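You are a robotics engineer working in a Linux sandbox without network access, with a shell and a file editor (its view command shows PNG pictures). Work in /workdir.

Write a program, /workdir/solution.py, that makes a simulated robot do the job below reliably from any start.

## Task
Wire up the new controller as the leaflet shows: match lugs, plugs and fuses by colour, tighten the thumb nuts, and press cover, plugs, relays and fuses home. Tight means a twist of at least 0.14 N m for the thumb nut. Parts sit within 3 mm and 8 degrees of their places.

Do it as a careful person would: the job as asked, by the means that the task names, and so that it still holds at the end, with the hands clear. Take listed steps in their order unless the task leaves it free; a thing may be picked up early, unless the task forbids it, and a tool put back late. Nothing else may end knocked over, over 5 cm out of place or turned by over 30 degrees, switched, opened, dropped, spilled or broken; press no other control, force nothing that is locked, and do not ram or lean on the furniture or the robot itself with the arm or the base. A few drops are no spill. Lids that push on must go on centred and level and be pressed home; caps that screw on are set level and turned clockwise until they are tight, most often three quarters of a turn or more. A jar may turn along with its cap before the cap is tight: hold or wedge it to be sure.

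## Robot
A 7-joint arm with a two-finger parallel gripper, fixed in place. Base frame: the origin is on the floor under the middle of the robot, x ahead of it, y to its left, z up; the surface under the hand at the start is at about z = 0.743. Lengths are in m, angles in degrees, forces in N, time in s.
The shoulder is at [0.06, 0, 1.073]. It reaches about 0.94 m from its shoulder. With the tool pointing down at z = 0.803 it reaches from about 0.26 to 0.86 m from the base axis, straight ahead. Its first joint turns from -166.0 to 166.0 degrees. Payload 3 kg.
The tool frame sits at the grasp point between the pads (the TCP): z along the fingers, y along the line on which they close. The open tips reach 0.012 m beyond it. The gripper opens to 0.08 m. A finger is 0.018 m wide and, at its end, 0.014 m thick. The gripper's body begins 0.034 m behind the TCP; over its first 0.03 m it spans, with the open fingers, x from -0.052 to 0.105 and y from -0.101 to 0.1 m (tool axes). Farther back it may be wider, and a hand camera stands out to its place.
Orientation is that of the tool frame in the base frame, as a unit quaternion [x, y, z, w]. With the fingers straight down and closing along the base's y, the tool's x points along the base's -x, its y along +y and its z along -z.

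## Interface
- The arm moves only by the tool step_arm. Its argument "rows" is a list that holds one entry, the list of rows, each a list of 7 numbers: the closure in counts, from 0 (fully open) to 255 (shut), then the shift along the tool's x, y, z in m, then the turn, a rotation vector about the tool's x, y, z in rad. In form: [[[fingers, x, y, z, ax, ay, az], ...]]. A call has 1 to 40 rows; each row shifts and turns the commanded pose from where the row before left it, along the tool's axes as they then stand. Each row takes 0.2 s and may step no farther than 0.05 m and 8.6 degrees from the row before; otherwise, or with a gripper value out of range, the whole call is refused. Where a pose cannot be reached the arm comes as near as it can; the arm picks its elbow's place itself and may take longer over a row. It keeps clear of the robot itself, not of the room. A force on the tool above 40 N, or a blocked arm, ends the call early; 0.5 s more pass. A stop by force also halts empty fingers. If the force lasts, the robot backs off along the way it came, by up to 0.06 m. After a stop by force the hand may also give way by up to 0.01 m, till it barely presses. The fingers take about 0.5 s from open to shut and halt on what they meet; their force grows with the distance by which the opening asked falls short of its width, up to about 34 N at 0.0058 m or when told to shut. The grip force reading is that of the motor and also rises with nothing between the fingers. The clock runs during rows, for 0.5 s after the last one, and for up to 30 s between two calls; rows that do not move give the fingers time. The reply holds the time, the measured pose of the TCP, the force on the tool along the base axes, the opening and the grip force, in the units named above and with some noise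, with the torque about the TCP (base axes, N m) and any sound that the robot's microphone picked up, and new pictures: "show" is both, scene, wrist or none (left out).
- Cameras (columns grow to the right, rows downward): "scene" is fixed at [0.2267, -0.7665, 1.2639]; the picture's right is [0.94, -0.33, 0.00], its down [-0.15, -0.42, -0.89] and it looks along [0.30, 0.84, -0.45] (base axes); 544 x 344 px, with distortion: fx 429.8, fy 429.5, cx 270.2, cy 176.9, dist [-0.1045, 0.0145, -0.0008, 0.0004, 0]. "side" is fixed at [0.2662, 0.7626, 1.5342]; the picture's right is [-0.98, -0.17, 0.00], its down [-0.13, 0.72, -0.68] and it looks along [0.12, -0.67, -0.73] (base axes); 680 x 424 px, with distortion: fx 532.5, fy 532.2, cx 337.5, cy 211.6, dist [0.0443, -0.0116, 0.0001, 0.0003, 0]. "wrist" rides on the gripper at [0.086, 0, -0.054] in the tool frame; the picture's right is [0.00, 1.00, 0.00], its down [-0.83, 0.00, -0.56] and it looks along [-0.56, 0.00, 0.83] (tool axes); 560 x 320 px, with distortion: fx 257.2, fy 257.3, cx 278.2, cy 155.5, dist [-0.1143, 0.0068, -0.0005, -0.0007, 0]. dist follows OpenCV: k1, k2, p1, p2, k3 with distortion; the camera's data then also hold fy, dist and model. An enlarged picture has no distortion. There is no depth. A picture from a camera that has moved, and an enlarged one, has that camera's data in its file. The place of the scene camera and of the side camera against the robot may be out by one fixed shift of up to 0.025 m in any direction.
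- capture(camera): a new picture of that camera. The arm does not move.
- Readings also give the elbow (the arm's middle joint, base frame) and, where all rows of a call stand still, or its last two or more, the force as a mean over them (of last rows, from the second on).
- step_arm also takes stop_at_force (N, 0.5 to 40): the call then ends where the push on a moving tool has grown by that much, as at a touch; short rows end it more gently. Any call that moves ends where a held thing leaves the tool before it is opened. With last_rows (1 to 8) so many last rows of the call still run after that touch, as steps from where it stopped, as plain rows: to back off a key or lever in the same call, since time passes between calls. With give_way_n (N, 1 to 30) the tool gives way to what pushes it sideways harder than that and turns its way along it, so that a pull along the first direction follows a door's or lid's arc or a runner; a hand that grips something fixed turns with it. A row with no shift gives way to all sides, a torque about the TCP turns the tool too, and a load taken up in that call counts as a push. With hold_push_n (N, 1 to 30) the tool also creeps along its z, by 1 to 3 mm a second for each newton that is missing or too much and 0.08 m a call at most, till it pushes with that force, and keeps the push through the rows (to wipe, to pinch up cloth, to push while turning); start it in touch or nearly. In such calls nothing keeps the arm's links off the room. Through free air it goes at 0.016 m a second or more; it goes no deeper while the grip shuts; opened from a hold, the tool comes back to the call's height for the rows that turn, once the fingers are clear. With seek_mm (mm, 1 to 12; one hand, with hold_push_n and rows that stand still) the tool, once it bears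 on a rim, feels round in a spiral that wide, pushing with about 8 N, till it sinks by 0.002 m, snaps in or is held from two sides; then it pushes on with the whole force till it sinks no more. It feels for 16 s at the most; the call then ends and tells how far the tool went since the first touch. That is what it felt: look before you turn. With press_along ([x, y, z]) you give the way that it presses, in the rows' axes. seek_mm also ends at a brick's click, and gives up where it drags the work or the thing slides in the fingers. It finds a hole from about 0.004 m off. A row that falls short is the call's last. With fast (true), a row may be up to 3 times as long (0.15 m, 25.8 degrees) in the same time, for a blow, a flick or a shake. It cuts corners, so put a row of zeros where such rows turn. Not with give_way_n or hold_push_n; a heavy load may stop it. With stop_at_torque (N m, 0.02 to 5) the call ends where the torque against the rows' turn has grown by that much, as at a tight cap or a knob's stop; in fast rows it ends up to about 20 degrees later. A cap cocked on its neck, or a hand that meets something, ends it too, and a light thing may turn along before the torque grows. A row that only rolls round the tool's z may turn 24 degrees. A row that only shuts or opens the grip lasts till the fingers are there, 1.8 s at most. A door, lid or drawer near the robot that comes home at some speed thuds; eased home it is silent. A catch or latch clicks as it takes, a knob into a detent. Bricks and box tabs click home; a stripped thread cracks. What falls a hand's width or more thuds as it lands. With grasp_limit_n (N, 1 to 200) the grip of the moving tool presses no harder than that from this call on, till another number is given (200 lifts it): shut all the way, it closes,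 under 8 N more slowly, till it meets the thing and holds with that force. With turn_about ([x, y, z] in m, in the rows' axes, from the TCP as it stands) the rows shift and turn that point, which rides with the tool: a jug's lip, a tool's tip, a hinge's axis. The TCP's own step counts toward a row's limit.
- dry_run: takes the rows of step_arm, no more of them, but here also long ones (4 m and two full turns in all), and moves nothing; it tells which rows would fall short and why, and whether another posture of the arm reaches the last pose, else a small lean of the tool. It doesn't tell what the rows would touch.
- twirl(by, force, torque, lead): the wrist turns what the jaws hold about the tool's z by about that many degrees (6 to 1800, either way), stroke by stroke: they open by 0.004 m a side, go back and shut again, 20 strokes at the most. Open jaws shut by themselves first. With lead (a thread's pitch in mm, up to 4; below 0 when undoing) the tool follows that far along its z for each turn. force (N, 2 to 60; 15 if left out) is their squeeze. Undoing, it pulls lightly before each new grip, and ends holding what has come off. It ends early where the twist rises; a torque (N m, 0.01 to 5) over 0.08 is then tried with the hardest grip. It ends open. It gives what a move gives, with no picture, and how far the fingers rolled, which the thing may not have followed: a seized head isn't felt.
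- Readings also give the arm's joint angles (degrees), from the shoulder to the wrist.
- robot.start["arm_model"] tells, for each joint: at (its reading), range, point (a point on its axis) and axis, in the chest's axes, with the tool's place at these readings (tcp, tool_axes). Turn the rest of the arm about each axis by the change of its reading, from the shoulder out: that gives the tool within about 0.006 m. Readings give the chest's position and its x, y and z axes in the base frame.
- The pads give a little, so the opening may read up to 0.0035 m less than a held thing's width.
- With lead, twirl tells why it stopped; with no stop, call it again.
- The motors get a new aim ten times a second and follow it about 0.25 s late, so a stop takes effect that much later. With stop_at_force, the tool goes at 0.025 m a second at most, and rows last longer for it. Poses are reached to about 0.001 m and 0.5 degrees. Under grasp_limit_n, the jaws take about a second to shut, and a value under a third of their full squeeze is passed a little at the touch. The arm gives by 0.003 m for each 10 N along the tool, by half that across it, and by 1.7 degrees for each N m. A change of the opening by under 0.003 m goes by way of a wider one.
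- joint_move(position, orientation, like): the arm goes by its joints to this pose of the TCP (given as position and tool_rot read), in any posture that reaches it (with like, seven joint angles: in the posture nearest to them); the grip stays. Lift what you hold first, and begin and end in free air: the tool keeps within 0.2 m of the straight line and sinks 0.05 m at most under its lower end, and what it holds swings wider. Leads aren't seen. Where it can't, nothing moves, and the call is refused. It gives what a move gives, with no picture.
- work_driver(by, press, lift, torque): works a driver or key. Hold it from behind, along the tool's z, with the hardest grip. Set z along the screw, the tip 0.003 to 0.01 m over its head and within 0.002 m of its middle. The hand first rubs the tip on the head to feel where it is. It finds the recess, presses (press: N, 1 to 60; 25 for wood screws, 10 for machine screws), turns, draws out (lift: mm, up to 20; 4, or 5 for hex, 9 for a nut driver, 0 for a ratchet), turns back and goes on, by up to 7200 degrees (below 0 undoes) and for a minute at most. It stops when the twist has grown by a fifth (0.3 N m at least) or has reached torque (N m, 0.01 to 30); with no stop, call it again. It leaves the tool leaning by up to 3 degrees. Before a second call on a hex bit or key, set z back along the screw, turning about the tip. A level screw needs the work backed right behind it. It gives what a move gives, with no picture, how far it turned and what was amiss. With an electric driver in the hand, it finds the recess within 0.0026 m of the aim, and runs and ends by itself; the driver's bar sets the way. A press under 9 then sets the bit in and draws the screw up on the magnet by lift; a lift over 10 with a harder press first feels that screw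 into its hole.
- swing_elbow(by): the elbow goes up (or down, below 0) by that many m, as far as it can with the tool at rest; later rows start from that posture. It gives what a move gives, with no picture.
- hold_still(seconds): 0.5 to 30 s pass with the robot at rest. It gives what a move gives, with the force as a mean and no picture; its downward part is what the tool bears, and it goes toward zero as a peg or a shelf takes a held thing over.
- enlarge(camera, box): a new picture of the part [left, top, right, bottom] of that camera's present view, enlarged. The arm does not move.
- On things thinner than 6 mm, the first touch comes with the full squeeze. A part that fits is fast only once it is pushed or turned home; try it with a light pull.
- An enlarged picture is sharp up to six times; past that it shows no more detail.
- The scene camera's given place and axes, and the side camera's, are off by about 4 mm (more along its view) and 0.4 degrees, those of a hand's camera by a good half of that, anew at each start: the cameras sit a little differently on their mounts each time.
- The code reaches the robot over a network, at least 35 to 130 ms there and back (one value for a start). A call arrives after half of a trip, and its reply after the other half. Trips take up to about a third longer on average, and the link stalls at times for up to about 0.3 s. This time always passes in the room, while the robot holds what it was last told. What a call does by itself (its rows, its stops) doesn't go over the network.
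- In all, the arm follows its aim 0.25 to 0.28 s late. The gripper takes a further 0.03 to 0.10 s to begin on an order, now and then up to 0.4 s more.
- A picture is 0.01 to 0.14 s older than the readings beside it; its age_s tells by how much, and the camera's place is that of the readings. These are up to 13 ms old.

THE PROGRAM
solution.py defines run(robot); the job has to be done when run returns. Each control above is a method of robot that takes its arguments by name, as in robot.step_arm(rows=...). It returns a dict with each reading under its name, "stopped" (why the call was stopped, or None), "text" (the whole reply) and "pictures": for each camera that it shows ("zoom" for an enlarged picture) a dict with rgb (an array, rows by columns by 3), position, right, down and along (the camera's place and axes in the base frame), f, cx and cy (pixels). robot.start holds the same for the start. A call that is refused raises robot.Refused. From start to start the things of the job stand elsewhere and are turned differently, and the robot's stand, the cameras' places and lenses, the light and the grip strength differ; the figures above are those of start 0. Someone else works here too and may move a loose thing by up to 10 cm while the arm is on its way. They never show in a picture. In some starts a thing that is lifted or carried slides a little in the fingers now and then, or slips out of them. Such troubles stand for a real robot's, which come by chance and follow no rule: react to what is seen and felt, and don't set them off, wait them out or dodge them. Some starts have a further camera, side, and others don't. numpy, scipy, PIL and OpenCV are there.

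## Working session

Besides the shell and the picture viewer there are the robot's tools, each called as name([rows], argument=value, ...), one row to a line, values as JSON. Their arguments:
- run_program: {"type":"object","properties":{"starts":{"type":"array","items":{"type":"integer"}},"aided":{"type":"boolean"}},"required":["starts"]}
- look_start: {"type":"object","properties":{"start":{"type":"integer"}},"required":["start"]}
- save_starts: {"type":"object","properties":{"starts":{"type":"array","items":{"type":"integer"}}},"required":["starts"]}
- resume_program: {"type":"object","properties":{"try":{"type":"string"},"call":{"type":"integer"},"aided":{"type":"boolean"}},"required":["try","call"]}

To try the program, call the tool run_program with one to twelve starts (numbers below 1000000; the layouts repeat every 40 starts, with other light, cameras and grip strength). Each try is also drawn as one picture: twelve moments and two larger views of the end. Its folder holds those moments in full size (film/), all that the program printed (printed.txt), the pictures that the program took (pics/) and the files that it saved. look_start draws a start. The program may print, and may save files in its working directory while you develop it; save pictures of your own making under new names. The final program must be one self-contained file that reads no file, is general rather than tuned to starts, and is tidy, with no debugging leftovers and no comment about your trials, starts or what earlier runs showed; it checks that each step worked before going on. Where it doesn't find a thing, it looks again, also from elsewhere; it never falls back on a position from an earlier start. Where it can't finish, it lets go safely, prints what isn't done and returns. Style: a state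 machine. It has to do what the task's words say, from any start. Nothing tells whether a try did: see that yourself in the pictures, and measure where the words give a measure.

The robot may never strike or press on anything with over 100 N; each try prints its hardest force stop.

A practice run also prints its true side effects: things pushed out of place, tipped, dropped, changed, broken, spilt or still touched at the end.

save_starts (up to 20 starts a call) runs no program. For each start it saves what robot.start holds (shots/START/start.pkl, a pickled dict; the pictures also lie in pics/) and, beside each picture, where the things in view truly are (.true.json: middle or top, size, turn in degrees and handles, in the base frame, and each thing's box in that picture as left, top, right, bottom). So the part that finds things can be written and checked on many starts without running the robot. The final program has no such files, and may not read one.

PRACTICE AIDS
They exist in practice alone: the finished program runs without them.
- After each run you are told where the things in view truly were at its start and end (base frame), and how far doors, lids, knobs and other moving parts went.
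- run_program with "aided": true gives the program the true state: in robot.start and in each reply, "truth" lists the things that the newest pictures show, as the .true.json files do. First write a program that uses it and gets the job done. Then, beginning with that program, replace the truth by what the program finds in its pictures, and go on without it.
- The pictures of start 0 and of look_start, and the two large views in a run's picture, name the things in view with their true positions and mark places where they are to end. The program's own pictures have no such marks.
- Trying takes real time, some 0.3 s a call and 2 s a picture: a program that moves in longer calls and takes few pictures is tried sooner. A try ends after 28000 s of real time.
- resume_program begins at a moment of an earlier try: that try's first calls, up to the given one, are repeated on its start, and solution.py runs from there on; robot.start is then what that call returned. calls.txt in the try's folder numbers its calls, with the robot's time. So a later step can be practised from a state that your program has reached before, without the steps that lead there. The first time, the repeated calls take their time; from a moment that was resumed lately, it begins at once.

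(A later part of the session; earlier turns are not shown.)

```bash
cd /workdir && wc -l src/*.py && cat src/00_head.py src/10_geom.py src/30_arm.py
```

```text
    15 src/00_head.py
   199 src/10_geom.py
    82 src/15_model.py
    35 src/16_parts.py
   166 src/20_view.py
    79 src/25_colour.py
   162 src/27_search.py
   274 src/30_arm.py
    78 src/40_site.py
   123 src/42_terrain.py
   157 src/45_plan.py
   479 src/50_kinds.py
   321 src/60_job.py
  2170 total
"""Wires up the controller: lugs, thumb nuts, cover, plugs, relays and fuses.

Lengths are in millimetres and angles in degrees; metres appear only where the
robot is called. Poses are 4 x 4 matrices. The board frame has its origin on the
board under the middle stud, x towards the controller and y towards the red stud.
"""
import collections
import contextlib
import itertools

import cv2
import numpy as np
from scipy.ndimage import percentile_filter
from scipy.spatial import ConvexHull
from scipy.spatial.transform import Rotation
# --------------------------------------------------------------------------- poses

X, Y, Z = np.eye(3)


def unit(v):
    v = np.asarray(v, float)
    return v / (np.linalg.norm(v, axis=-1, keepdims=True) + 1e-12)


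def norm(v):
    return float(np.linalg.norm(v))


def shift(*offset):
    pose = np.eye(4)
    pose[:3, 3] = np.ravel(offset)
    return pose


def turn(axis, degrees):
    pose = np.eye(4)
    pose[:3, :3] = Rotation.from_rotvec(np.radians(degrees) * np.asarray(axis, float)).as_matrix()
    return pose


def twist(v):
    """The pose for a shift v[:3] and a rotation vector v[3:]."""
    return shift(v[:3]) @ turn(v[3:], 1.0)


def untwist(pose):
    return np.r_[pose[:3, 3], Rotation.from_matrix(pose[:3, :3]).as_rotvec(degrees=True)]


def inverse(pose):
    out = np.eye(4)
    out[:3, :3] = pose[:3, :3].T
    out[:3, 3] = -pose[:3, :3].T @ pose[:3, 3]
    return out


def apply(pose, points):
    return np.asarray(points, float) @ pose[:3, :3].T + pose[:3, 3]


def placed(pose, position):
    out = pose.copy()
    out[:3, 3] = position
    return out


def frame(position, x_axis, z_axis):
    z_axis = unit(z_axis)
    y_axis = unit(np.cross(z_axis, x_axis))
    pose = shift(position)
    pose[:3, :3] = np.column_stack([np.cross(y_axis, z_axis), y_axis, z_axis])
    return pose


def blend(a, b, share):
    rotation = untwist(inverse(a) @ b)[3:]
    return placed(a @ turn(rotation, share), a[:3, 3] + share * (b[:3, 3] - a[:3, 3]))


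def gap(a, b):
    """Distance and angle between two poses."""
    v = untwist(inverse(a) @ b)
    return norm(v[:3]), norm(v[3:])


def heading(v):
    return float(np.degrees(np.arctan2(v[1], v[0])))


def wrap(degrees):
    return (degrees + 180.0) % 360.0 - 180.0


def angle_between(a, b):
    return float(np.degrees(np.arccos(np.clip(unit(a) @ unit(b), -1, 1))))


# --------------------------------------------------------------------------- shapes

class Solid:
    """A convex body. Its edges count in a picture where they are sharp or form its outline."""

    def __init__(self, corners, traced=True):
        hull = ConvexHull(np.asarray(corners, float))
        self.corners = hull.points[hull.vertices]
        self.planes = np.unique(np.round(hull.equations, 5), axis=0)
        self.edges = []
        for face, others in enumerate(hull.neighbors if traced else []):
            for k, other in enumerate(others):
                n1, n2 = hull.equations[face, :3], hull.equations[other, :3]
                if other > face and n1 @ n2 < 0.9999:
                    self.edges.append((*hull.points[np.delete(hull.simplices[face], k)], n1, n2))

    def depth(self, points):
        """About how far outside the points lie; below zero they are inside."""
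        return (points @ self.planes[:, :3].T + self.planes[:, 3]).max(axis=1)

    def hides(self, points, eye, grow=-0.05):
        near = points @ self.planes[:, :3].T + self.planes[:, 3] - grow
        rate = (eye - points) @ self.planes[:, :3].T
        cross = -near / np.where(np.abs(rate) < 1e-9, 1e-9, rate)
        enter = np.where(rate < -1e-9, cross, 0.0).max(axis=1)
        leave = np.where(rate < -1e-9, 1.0, cross).min(axis=1)
        return np.maximum(enter, 0.0) < np.minimum(leave, 1.0)


def span(extent):
    return (-extent / 2, extent / 2) if np.isscalar(extent) else extent


def box(x, y, z, bevel=0.0, at=(0, 0, 0), traced=True):
    """A box from three extents, each a centred length or a pair of limits."""
    limits = np.array([span(x), span(y), span(z)], float) + [bevel, -bevel]
    signs = np.array(list(itertools.product((-1, 1), repeat=3)))
    corners = np.array(list(itertools.product(*limits)))
    if bevel:
        fan = unit([v for v in itertools.product((0, 1), repeat=3) if any(v)])
        corners = (corners[:, None] + bevel * signs[:, None] * fan).reshape(-1, 3)
    return Solid(corners + at, traced)


def circle(radius, z, count=24):
    angles = np.arange(count) * 2 * np.pi / count
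    return np.column_stack([radius * np.cos(angles), radius * np.sin(angles), np.full(count, float(z))])


def rectangle(x, y, z):
    (x0, x1), (y0, y1) = span(x), span(y)
    return np.array([(x0, y0, z), (x1, y0, z), (x1, y1, z), (x0, y1, z)], float)


def cylinder(radius, z, at=(0, 0, 0), traced=True):
    return Solid(np.vstack([circle(radius, h, 24 if traced else 10) for h in z]) + at, traced)


class Shape:
    """Solids, with outlines drawn on their upper faces, as points along all their edges."""

    def __init__(self, solids, outlines=(), spacing=1.2):
        self.solids = list(solids)
        self.corners = np.vstack([s.corners for s in self.solids])
        edges = [(*e, e[2] @ e[3] < 0.5, k) for k, s in enumerate(self.solids) for e in s.edges]
        for loop in outlines:
            edges += [(a, b, Z, Z, True, -1) for a, b in zip(loop, np.roll(loop, 1, axis=0))]
        rows = []
        for a, b, n1, n2, sharp, owner in edges:
            count = int(norm(b - a) / spacing + 0.4)
            rows += [np.r_[a + (b - a) * (i + 0.5) / count, unit(b - a), n1, n2, sharp, owner]
                     for i in range(count)]
        table = np.array(rows).reshape(-1, 14)
        self.points, self.tangents, self.n1, self.n2 = (table[:, i:i + 3] for i in (0, 3, 6, 9))
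        self.sharp, self.owner = table[:, 12] > 0, table[:, 13].astype(int)

    def hides(self, points, eye, grow=-0.05):
        hidden = np.zeros(len(points), bool)
        for solid in self.solids:
            hidden |= solid.hides(points, eye, grow)
        return hidden

    def depth(self, points):
        return np.min([s.depth(points) for s in self.solids], axis=0)

    def resting(self, attitude):
        """The pose with the same attitude in which the shape stands on the origin."""
        pose = placed(attitude, 0 * Z)
        return shift(0, 0, -apply(pose, self.corners)[:, 2].min()) @ pose

    def facing(self, view, pose):
        """Indices of the edge points that the view would show if nothing stood in front of the shape."""
        eye = apply(inverse(pose), view.eye)
        sight = unit(eye - self.points)
        f1, f2 = (sight * self.n1).sum(axis=1), (sight * self.n2).sum(axis=1)
        shown = ((f1 > 0) != (f2 > 0)) | (self.sharp & (np.minimum(f1, f2) > 0.08))
        index = np.flatnonzero(shown & view.shows(apply(pose, self.points), 3))
        return index[~self.hides(self.points[index], eye)]

    def visible(self, view, pose, screens=(), facing=None):
        """Indices of the edge points that the view shows."""
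        index = self.facing(view, pose) if facing is None else facing
        for shape, place in [*screens, *view.screens]:
            local = inverse(place)
            index = index[~shape.hides(apply(local @ pose, self.points[index]), apply(local, view.eye), 0.3)]
        return index


class Face:
    """A flat face, with lines of white lettering given as (from, to, half the length, share of white)."""

    def __init__(self, middle, up, size, lines=()):
        self.place = frame(middle, np.cross(up, middle), middle)
        u, v = np.meshgrid(*[np.arange(1.0 - extent / 2, extent / 2 - 0.75, 0.5) for extent in size])
        self.points = apply(self.place, np.dstack([u, v, 0 * u]))
        self.white = sum((share * ((v > low) & (v < high) & (np.abs(u) < half)) for low, high, half, share in lines), 0 * u)
# --------------------------------------------------------------------------- the arm

class Setback(Exception):
    """A step did not work out; the state machine decides what follows."""


def hand_pose(position, yaw, lean=0.0):
    """Fingers down, the camera on the side opposite to the heading `yaw`; a lean lifts the camera."""
    return shift(position) @ turn(Z, yaw) @ turn(Y, lean) @ DOWN


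def lifted(pose, by):
    return shift(0, 0, by) @ pose


def at_least(pose, height):
    return lifted(pose, max(0.0, height - pose[2, 3]))


def trespass(pose):
    """How far the hand, at a pose in the base frame, reaches into the room that the robot keeps around itself."""
    points = apply(pose, BODY_POINTS)
    return float(np.minimum(185 - points[:, 0], 190 - np.abs(points[:, 1])).max())


class Linkage:
    """The arm's joints, to tell beforehand how comfortably a pose is reached."""

    def __init__(self, start):
        model = start["arm_model"]
        axes, tool = np.array(start["chest axes"]), np.array(model["tool_axes"])
        chest = frame(1000 * np.array(start["chest position"]), axes[0], axes[2])
        self.points = apply(chest, 1000 * np.array(model["point"]))
        self.axes = unit(np.array(model["axis"]) @ chest[:3, :3].T)
        self.tool = chest @ frame(1000 * np.array(model["tcp"]), tool[0], tool[2])
        self.rest, self.limits = np.array(model["at"]), np.array(model["range"], float)
        self.limits[3, 1] += 20  # Close to its base, the arm swings its elbow out instead of folding further.

    def forward(self, joints):
        turns = Rotation.from_rotvec(self.axes * np.radians(joints - self.rest)[:, None]).as_matrix()
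        rotation, offset, points, axes = np.eye(3), np.zeros(3), [], []
        for point, axis, step in zip(self.points, self.axes, turns):
            points.append(rotation @ point + offset)
            axes.append(rotation @ axis)
            rotation = rotation @ step
            offset = points[-1] - rotation @ point
        tip = rotation @ self.tool[:3, 3] + offset
        return tip, rotation @ self.tool[:3, :3], np.hstack([np.cross(axes, tip - points) / 300, axes]).T

    def margin(self, pose, roll):
        """Degrees left to the nearest joint limit at this pose in the base frame; below 0 if out of reach."""
        joints = np.array([heading(pose[:3, 3]), 25.0, 0.0, 115.0, 0.0, 45.0, -roll])
        for _ in range(25):
            tip, rotation, slope = self.forward(joints)
            room = np.minimum(joints - self.limits[:, 0], self.limits[:, 1] - joints)
            error = np.r_[(pose[:3, 3] - tip) / 300, Rotation.from_matrix(pose[:3, :3] @ rotation.T).as_rotvec()]
            if norm(error) < 0.002:
                return float(min(*room, joints[3] - 24, 80 - abs(joints[4]), 60 - abs(joints[2]), 5 - trespass(pose) / 2))
            freedom = np.array([1, 1, 0.3, 1, 1, np.clip(room[5] / 30, 0.1, 1), 1])
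            slope = slope * freedom
            step = np.degrees(freedom * (slope.T @ np.linalg.solve(slope @ slope.T + 1e-3 * np.eye(6), error)))
            joints += step * min(1.0, 20 / np.abs(step).max())
        return -90.0


class Arm:
    """Moves the hand and takes its pictures, in the board frame."""

    TRAVEL_HEIGHT = 95.0
    ROW_UNITS = np.repeat([0.001, np.pi / 180], 3)

    def __init__(self, robot):
        self.robot = robot
        self.mount = Mount()
        self.linkage = Linkage(robot.start)
        self.reply = robot.start
        self.opening = 80.0
        self.scenery = []
        self.base_aim = self.base_pose
        self.lens = robot.start["pictures"]["wrist"]
        self.camera_offsets = [self.camera_offset(View(self.lens, self.mount))]

    # ---- readings

    @property
    def base_pose(self):
        pose = shift(1000 * np.array(self.reply["position"]))
        pose[:3, :3] = Rotation.from_quat(self.reply["tool_rot"]).as_matrix()
        return pose

    @property
    def pose(self):
        return self.mount.to_work @ self.base_pose

    @property
    def aim(self):
        return self.mount.to_work @ self.base_aim

    @property
    def width(self):
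        return 1000 * self.reply["width"]

    @property
    def force(self):
        return self.mount.to_work[:3, :3] @ self.reply["wrist_force"]

    @property
    def torque(self):
        return self.mount.to_work[:3, :3] @ self.reply["torque"]

    def bearing(self, point):
        """The heading from the robot to the point."""
        return heading(np.asarray(point)[:2] - self.mount.to_work[:2, 3])

    def attitude(self, pose):
        """The pose's lean, as a rotation vector, and its yaw, counted the way that the wrist can go."""
        lean = unit(np.cross(-Z, pose[:3, 2])) * angle_between(-Z, pose[:3, 2])
        middle = self.bearing(pose[:3, 3]) - self.linkage.limits[6].mean()
        return lean, middle + wrap(heading(-(turn(lean, -1) @ pose)[:3, 0]) - middle)

    def margin(self, pose):
        roll = self.attitude(pose)[1] - self.bearing(pose[:3, 3])
        return self.linkage.margin(inverse(self.mount.to_work) @ pose, roll)

    def clear_of_robot(self, pose):
        outward = apply(turn(Z, self.bearing(pose[:3, 3])), X)
        return shift(1.3 * max(0.0, trespass(inverse(self.mount.to_work) @ pose)) * outward) @ pose

    # ---- moves

    def take_reply(self, reply, aim=None):
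        self.reply = reply
        self.base_aim = self.base_pose if aim is None or reply["stopped"] else inverse(self.mount.to_work) @ aim
        return reply["stopped"]

    def follow(self, *poses, step=48.0, sweep=8.4, opening=None, **options):
        """Goes through the poses in straight lines. Gives the reason if the robot stopped early."""
        if opening is not None:
            self.opening = float(np.clip(opening, 0, 80))
        closure = round(255 * (1 - self.opening / 80))
        path, rows = [self.aim], []
        for begin, end in zip((self.aim, *poses), poses):
            distance, angle = gap(begin, end)
            count = int(np.ceil(max(distance / step, angle / sweep, 1)))
            for i in range(count):
                change = untwist(inverse(path[-1]) @ blend(begin, end, (i + 1) / count))
                row = np.round(change * self.ROW_UNITS, 4)
                rows.append([closure, *row.tolist()])
                path.append(path[-1] @ twist(row / self.ROW_UNITS))
        drifts = "hold_push_n" in options or "give_way_n" in options
        for first in range(0, len(rows), 40):
            part = rows[first:first + 40]
            if self.take_reply(self.robot.step_arm(rows=[part], **options), None if drifts else path[first + len(part)]):
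                break
        return self.reply["stopped"]

    def move(self, *poses, **options):
        stopped = self.follow(*poses, **options)
        if stopped:
            raise Setback(stopped)

    def stay(self, rows=1, **options):
        return self.follow(*[self.aim] * rows, **options)

    def touch(self, target, force, step=2.5):
        """Goes slowly towards the target. Tells whether it met something on the way."""
        return bool(self.follow(target, step=step, stop_at_force=force))

    def let_go(self, slack, rise=30):
        self.stay(opening=self.width + slack)
        self.move(lifted(self.aim, rise), step=10)

    def travel(self, target, height=TRAVEL_HEIGHT, **options):
        """Goes up, across and down to the target, turning the wrist the way that its range allows."""
        begin, end = at_least(self.aim, height), at_least(target, height)
        (lean0, yaw0), (lean1, yaw1) = self.attitude(begin), self.attitude(end)
        count = int(np.ceil(max(gap(begin, end)[0] / (0.98 * options.get("step", 48.0)), 1,
                                np.hypot(yaw1 - yaw0, norm(lean1 - lean0)) / (0.9 * options.get("sweep", 8.4)))))
        way = [placed(turn(lean0 + s * (lean1 - lean0), 1) @ hand_pose(0 * Z, yaw0 + s * (yaw1 - yaw0)),
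                      begin[:3, 3] + s * (end[:3, 3] - begin[:3, 3])) for s in np.arange(1, count + 1) / count]
        way[:-1] = map(self.clear_of_robot, way[:-1])
        rise = [begin] if gap(self.aim, begin)[0] > 1 else []
        sink = [target] if gap(end, target)[0] > 0.01 else []
        self.move(*rise, *way, *sink, target, **options)
        if not self.is_at(target):
            self.base_aim = self.base_pose
            self.move(target, target)
        if not self.is_at(target):
            self.base_aim = self.base_pose
            raise Setback("the arm fell short of its goal")

    def is_at(self, target):
        distance, angle = gap(self.pose, target)
        return distance < 5 and angle < 2.5

    def unwind(self, point):
        """Turns the shoulder back, high over the bench, if it has flipped into the posture with less room."""
        if abs(self.reply["joint angles"][2]) < 95:
            return
        joints = np.array([heading(apply(inverse(self.mount.to_work), point)), 0.0, 0.0, 135.0, 0.0, 45.0, 0.0])
        tip, rotation, _ = self.linkage.forward(joints)
        self.travel(self.mount.to_work @ frame(tip, rotation[:, 0], rotation[:, 2]))
        with contextlib.suppress(self.robot.Refused):
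            self.take_reply(self.robot.joint_move(position=(tip / 1000).tolist(), like=joints.tolist(),
                                                  orientation=Rotation.from_matrix(rotation).as_quat().tolist()))

    def settle(self, target, step=8):
        """Goes to the target, then takes out most of what is left between it and the measured pose."""
        self.move(target, step=step)
        for _ in range(2):
            distance, angle = gap(self.pose, target)
            if distance < 0.9 and angle < 0.8:
                return
            self.base_aim = blend(self.base_aim, self.base_pose, 0.9 if distance > 2 else 0.6)
            self.move(target)

    def seek(self, direction, force, radius=3):
        """Presses along the direction, feeling round for the way in. Tells whether a snap was heard."""
        along = np.round(direction @ self.aim[:3, :3], 4).tolist()
        self.stay(8, hold_push_n=force, seek_mm=radius, press_along=along)
        return "snap" in str(self.reply.get("heard"))

    def roll_to(self, yaw, **options):
        """Turns the hand quickly about its own axis. Gives the reason if the robot stopped early."""
        by = self.attitude(self.aim)[1] - yaw
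        steps = np.linspace(0, by, int(abs(by) / 23.5) + 2)[1:]
        return self.follow(*[self.aim @ turn(Z, angle) for angle in steps], sweep=23.9, **options)

    # ---- pictures

    def camera_offset(self, view):
        """How far the hand's place by the picture's data lies from its place by the last reading."""
        return (view.given @ inverse(CAMERA) - self.base_pose)[:3, 3]

    def viewpoint(self, point, yaw, lean, distance):
        """The hand's pose from which the camera sees the point, clear of the fingers."""
        pose = hand_pose(0 * Z, yaw, lean)
        return placed(pose, point - apply(pose @ CAMERA, distance * unit([0, -0.15, 1])))

    def outlook(self, point, yaw, lean, distance):
        """The viewpoint within reach that is most like the one asked for."""
        turned = wrap(self.bearing(point) - yaw)
        for less, share in sorted(itertools.product((0, 13, 26, 40, 55, -15, -30), (0, 0.3, 0.6, 1)),
                                  key=lambda change: abs(change[0]) + 45 * change[1]):
            pose = self.viewpoint(point, yaw + share * turned, lean - less, distance)
            if self.margin(at_least(pose, self.TRAVEL_HEIGHT)) > 3:
                return pose
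        raise Setback("no view of the place is within reach")

    def look(self, point, field, exact=True):
        """An enlarged picture, about `field` wide at the point. An exact one is taken with the arm at rest."""
        local = apply(inverse(self.pose @ CAMERA), point)
        flat = local[:2] / max(local[2], 1.0)
        k1 = 0.0 if self.lens.get("dist") is None else self.lens["dist"][0]
        middle = self.lens["f"] * flat * (1 + k1 * min(flat @ flat, 1.5)) + (self.lens["cx"], self.lens["cy"])
        size = np.array(self.lens["rgb"].shape[1::-1])
        half = size / 2 * np.clip(self.lens["f"] * field / norm(local) / size[0], 1 / 6, 1)
        middle = np.clip(middle, half, size - half)
        cut = np.rint(np.r_[middle - half, middle + half]).astype(int).tolist()
        restless = False
        for _ in range(3):
            if exact and restless:
                self.stay()
            picture = self.robot.enlarge(camera="wrist", box=cut)["pictures"]["zoom"]
            view = View(picture, self.mount, fingers_at(self.pose, self.width) + self.scenery)
            offset = self.camera_offset(view)
            usual = np.median(self.camera_offsets, axis=0)
            self.camera_offsets.append(offset)
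            restless = norm(offset - usual) > 0.6
            if not (exact and restless):
                break
        view.given[:3, 3] -= usual if restless else (usual + offset) / 2
        view.hand = self.pose
        return view
```

```bash
cd /workdir && cat src/60_job.py
```

```text
# --------------------------------------------------------------------------- the job

BENCH_TILES = [(x, y) for x in (-30, 130, 280) for y in (-260, -30, 200, 430)]


class Job:
    """The state machine. Each state is a method that does one step and gives the next state."""

    MOST_SETBACKS = 10
    MOST_MOVES = 5

    def __init__(self, robot):
        self.arm = Arm(robot)
        self.terrain = Terrain()
        self.board_guesses = rough_board_poses(self.arm)
        lugs = [Lug(colour) for colour in STUDS]
        nuts = [Nut(lug, lugs[::-1] if lug is lugs[0] else [lug]) for lug in lugs]
        self.pressed_in = ([Cover()] + [Plug(colour) for colour in PLUG_SOCKETS]
                           + [Relay(n) for n in range(len(RELAY_SOCKETS))] + [Fuse(colour) for colour in FUSE_HOLDERS])
        self.parts = lugs + nuts + self.pressed_in
        self.part = self.pose = self.wide = self.grip = self.goal = self.held = self.failed_state = None
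        self.candidates, self.views, self.awkward_spots = iter(()), [], []
        self.aside, self.tries_in_hand = False, 0

    # ---- states

    def find_board(self):
        for rough, share in self.board_guesses:
            if share > 0.6 and locate_board(self.arm, rough):
                return self.next_part
        print("The board is nowhere to be seen.")
        return self.finish

    def next_part(self):
        """Takes the first part in the leaflet's order that is not in its seat."""
        part = next((part for part in self.parts if not part.done), None)
        if part is None:
            return self.final_check
        if part.setbacks > self.MOST_SETBACKS:
            return self.finish
        self.turn_to(part)
        return self.check if part.was_put_in else self.review

    def review(self):
        """Makes sure that the parts which this one covers are still in place."""
        part = self.part
        if not self.all_home(part.relies_on):
            return self.next_part
        self.turn_to(part)
        return self.search

    def search(self):
        """Looks closely at each thing that may be the part, until one is."""
        for rough, self.wide in self.candidates:
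            self.pose, self.views = self.part.identify(self.arm, self.terrain, rough, self.wide)
            if self.pose is not None:
                self.part.last_seen = self.pose[:3, 3]
                self.terrain.survey([self.wide, *self.views], self.part.shape, self.pose)
                on_top = [other for other in self.movable_parts() if self.part.lies_under(other, self.pose, self.wide)]
                return self.set_aside(on_top[-1]) if on_top else self.plan
        raise Setback("it is nowhere to be seen")

    def plan(self):
        """Chooses a grip and a goal. A kinked wire is first drawn out straight."""
        part, planner = self.part, Planner(self.arm, self.terrain, self.part)
        route = part.is_kinked and not part.times_moved and planner.best_route(self.pose, True)
        route = route or planner.best_route(self.pose, self.aside)
        if route and (route.goal.is_seat or part.times_moved < self.MOST_MOVES + part.setbacks):
            _, self.grip, self.goal = route
            return self.approach
        self.awkward_spots.append(self.pose[:3, 3])
        neighbour = None if self.aside else self.neighbour()
        return self.drag if neighbour is None else self.set_aside(neighbour)

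    def drag(self):
        """Where no grip has room: presses the fingertips on the part and draws it towards open ground."""
        arm, planner = self.arm, Planner(self.arm, self.terrain, self.part)
        way = planner.way_out(self.pose)
        hand = planner.touch_point(self.pose, way)
        if hand is not None:
            arm.travel(lifted(hand, 12), opening=1)
            arm.touch(lifted(hand, -6), 4)
            arm.follow(shift(planner.DRAG * way) @ arm.aim, step=5, hold_push_n=7)
            self.part.last_seen = self.pose[:3, 3] + planner.DRAG * way
        raise Setback("there was no room to grip it")

    def approach(self):
        """Brings the open fingers over the part and looks at it once more."""
        arm, part = self.arm, self.part
        if not isinstance(part, Nut):
            arm.unwind(self.pose[:3, 3])
        arm.travel(lifted(self.grip.hand, 50), opening=self.grip.opening)
        view = arm.look(part.middle(self.pose), part.field)
        pose, quality = fit(part.shape, self.pose, [view], (1.5, 1.5, 1, 2, 2, 3), FAR_REACHES)
        if quality < 0.45:
            raise Setback("it is no longer where it was seen")
        self.views.append(view)
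        pose, _ = fit(part.shape, pose, self.views, part.slack, (1.4, 0.9, 0.6, 0.45))
        (distance, angle), moved, self.pose = gap(pose, self.pose), (pose - self.pose)[:3, 3], pose
        if (distance > 3 or angle > 6) and len(self.views) < 5:
            return self.plan
        self.grip = self.grip._replace(hand=shift(moved) @ self.grip.hand)
        return self.pick_up

    def pick_up(self):
        arm, part, grip = self.arm, self.part, self.grip
        part.failed_grips.append(grip.hand)
        if not any(self.reach_down(grip.hand @ shift(0, nudge, 0)) for nudge in (0, 1.6, -1.6)):
            self.awkward_spots.append(self.pose[:3, 3])
            raise Setback("the fingers meet something beside it")
        arm.stay(opening=0)
        self.held, self.tries_in_hand = inverse(arm.pose) @ grip.hand @ grip.held, 0
        self.held[1, 3] = grip.held[1, 3]
        self.check_width()
        if self.goal.is_seat and part.is_engaged(self.pose):
            return self.put_in
        if part.tumbles and any(gap(failed, grip.hand)[0] < 15 for failed in part.failed_grips[:-1]):
            arm.touch(shift(8 * Planner(arm, self.terrain, part).way_out(self.pose) + Z) @ arm.aim, 25)
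        arm.move(lifted(arm.aim, 10), lifted(arm.aim, 30), step=12)
        return self.carry

    def carry(self):
        arm, part, goal = self.arm, self.part, self.goal
        self.check_width()
        over = lifted(part.entry(goal.pose), 8 + part.way_in[0]) if goal.is_seat else lifted(goal.pose, 22)
        arm.travel(self.hand_for(over), height=max(part.carrying_height, 75 * self.aside), step=20)
        self.check_width()
        self.held = part.pose_in_hand(arm, self.held)
        if goal.is_seat and not self.has_room(goal.pose @ inverse(self.held)):
            print(f"{part.name}: it has slid in the fingers")
            part.setbacks += 1
            return self.put_back
        return self.put_in if goal.is_seat else self.set_down

    def put_back(self):
        self.goal = Goal(0.0, self.part.refuge(self.terrain, self.grip.hand @ self.grip.held), None, False)
        self.part.was_put_in = self.part.is_engaged(self.goal.pose)
        return self.carry

    def put_in(self):
        self.part.was_put_in = True
        self.part.last_seen = self.part.lost_at = self.part.seat[:3, 3]
        self.part.install(self.arm, self.held)
        self.held = None
        return self.check

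    def set_down(self):
        hand = self.hand_for(self.goal.pose)
        self.arm.settle(lifted(hand, 14))
        self.arm.touch(lifted(hand, -1), 4)
        self.held, self.part.last_seen = None, self.goal.pose[:3, 3]
        self.part.times_moved += 1
        self.arm.let_go(8)
        return self.next_part

    def check(self):
        """Looks whether the part sits in its seat. If it is only near that, it is taken again from there."""
        part = self.part
        part.was_put_in = False
        if self.looks_home():
            part.done = True
            return self.next_part
        if self.pose is None:
            raise Setback("it is not seen at its seat")
        print(f"{part.name}: it is not home yet")
        part.setbacks += 1
        part.last_seen, part.was_put_in = self.pose[:3, 3], part.is_engaged(self.pose)
        self.terrain.survey(self.views, part.shape, self.pose)
        return self.plan if part.setbacks <= self.MOST_SETBACKS else self.finish

    def recover(self):
        """After a setback: tries the seat once more, then puts the part back, then lets go of it where it is."""
        arm, part = self.arm, self.part
        if part is None:
            return self.find_board
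        part.setbacks += 1
        if self.failed_state == self.recover:
            return self.next_part
        if self.held is not None:
            self.tries_in_hand += 1
            if self.holds_part() and self.failed_state == self.put_in:
                arm.move(shift(part.way_in) @ arm.pose, step=5)
                return self.put_back if self.tries_in_hand > 1 else self.carry
            part.last_seen = part.lost_at = arm.pose[:3, 3]
            part.was_put_in = part.was_put_in or norm((arm.pose - part.seat)[:2, 3]) < 30
            self.held = None
        self.let_go_safely()
        return self.next_part

    def final_check(self):
        return self.finish if self.all_home(self.pressed_in[::-1]) else self.next_part

    def finish(self):
        with contextlib.suppress(Setback, self.arm.robot.Refused):
            if self.part:
                self.let_go_safely()
                self.arm.travel(hand_pose((80, 0, 220), 0))
        left = [part.name for part in self.parts if not part.done]
        print("Not done: " + ", ".join(left) + "." if left else "The controller is wired up.")
        return None

    # ---- helpers

    def turn_to(self, part, aside=False):
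        """Makes this the part that the states work on. `aside`: it is only to be moved out of the way."""
        self.part, self.aside, self.candidates = part, aside, self.look_around(part)
        installed = [other for other in self.parts if other.done and other is not part]
        self.terrain.furnish(installed, part.lost_at)
        self.arm.scenery = [(BOARD, np.eye(4)), (TRAY, np.eye(4))] + [(p.shape, p.seat) for p in installed if not isinstance(p, Lug)]

    def set_aside(self, other):
        print(f"{self.part.name}: the {other.name} is in the way")
        other.times_in_the_way += 1
        self.turn_to(other, aside=True)
        return self.search

    def movable_parts(self):
        return [other for other in self.parts
                if other is not self.part and other.stances and not other.done and other.times_in_the_way < 2]

    def neighbour(self):
        """Another loose part that lies close enough to this one to hinder the fingers, or None."""
        for other in self.movable_parts():
            for pose, score in sightings(other, self.wide, self.terrain):
                apart = self.part.shape.depth(apply(inverse(self.pose), [other.middle(pose)]))[0]
                if score > 0.5 and 3 < apart < 35:
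                    other.last_seen = pose[:3, 3]
                    return other
        return None

    def look_around(self, part):
        """Rough poses of things that may be the part, each with its view: first where it is likeliest, then everywhere."""
        def appeal(sighting):
            spot, score = sighting[0][:3, 3], sighting[1]
            if self.aside and part.last_seen is not None:
                return score - norm(spot - part.last_seen) / 200
            return score - 0.2 * sum(norm((spot - awkward)[:2]) < 12 for awkward in self.awkward_spots[-2:])

        likely = part.likely_spots()
        for spots, yaw, lean in ((likely, 0, part.survey_lean), (likely, 70, 10), (BENCH_TILES, 0, part.survey_lean)):
            for spot in spots:
                point = np.array([*spot, 5.0])
                try:
                    self.arm.travel(self.arm.outlook(point, yaw, lean, 320))
                except Setback:
                    continue
                view = self.arm.look(point, 420, exact=False)
                least = 0.33 if part.setbacks and spots is likely else 0.42
                found = [sighting for sighting in sightings(part, view, self.terrain)[:4] if sighting[1] > least]
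                for pose, _ in sorted(found, key=appeal, reverse=True):
                    yield pose, view

    def looks_home(self):
        """Whether the part is seen in its seat, from one side or from another."""
        sights = []
        for yaw in (0, 70):
            pose, view = self.part.look_at_seat(self.arm, yaw)
            if pose is not None and self.part.is_home(pose):
                return True
            sights.append((pose, view))
        self.pose = next((pose for pose, _ in sights if pose is not None), None)
        self.wide, self.views = view, [view for _, view in sights]
        return False

    def all_home(self, parts):
        """Looks at installed parts again. One that has left its seat is to be done anew."""
        for part in parts:
            self.turn_to(part)
            if not self.looks_home():
                part.done, part.was_put_in = False, True
                part.setbacks += 1
                return False
        return True

    def reach_down(self, hand):
        """Lowers the open fingers around the part. Tells whether they got there."""
        arm = self.arm
        clear = self.part.depth_below_top(self.grip) + 4
        if arm.pose[2, 3] < hand[2, 3] + clear:
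            arm.move(at_least(arm.aim, hand[2, 3] + clear), step=8)
        arm.settle(lifted(hand, clear), step=12)
        if not arm.touch(hand, 7):
            return True
        short = arm.pose[2, 3] - hand[2, 3]
        arm.move(lifted(arm.aim, 0.6))
        return short < 3

    def holds_part(self):
        doubt = 0 if self.goal.is_seat else self.grip.doubt
        return self.arm.opening == 0 and max(2, self.grip.width - 3.6 - doubt) < self.arm.width < self.grip.width + 1.6 + doubt

    def has_room(self, hand):
        return self.terrain.intrusion(self.terrain.fixed, hand[None], self.arm.width)[0] < 3 and self.arm.margin(hand) > 0

    def hand_for(self, pose):
        """The hand's pose that brings the held part to this pose or, if there is no room for that, at least to its place."""
        exact, planned = pose @ inverse(self.held), pose @ inverse(self.grip.held)
        return exact if self.has_room(exact) else shift((pose - planned @ self.held)[:3, 3]) @ planned

    def check_width(self):
        if not self.holds_part():
            raise Setback("the fingers do not hold it as planned")

    def let_go_safely(self):
        """Lowers whatever is between the fingers until it bears on something, opens them and draws back."""
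        arm = self.arm
        if arm.opening == 0 and arm.width > 2:
            room = -self.terrain.intrusion(self.terrain.ground, arm.pose[None], arm.width)[0]
            arm.touch(lifted(arm.pose, 1 - room), 4, step=5)
        arm.let_go(8 if arm.opening < 20 else 0)


def run(robot):
    job = Job(robot)
    state = job.find_board
    while state:
        try:
            state = state()
        except (Setback, robot.Refused) as trouble:
            print(f"{job.part.name if job.part else 'board'}: {trouble}")
            job.failed_state, state = state, job.recover
```

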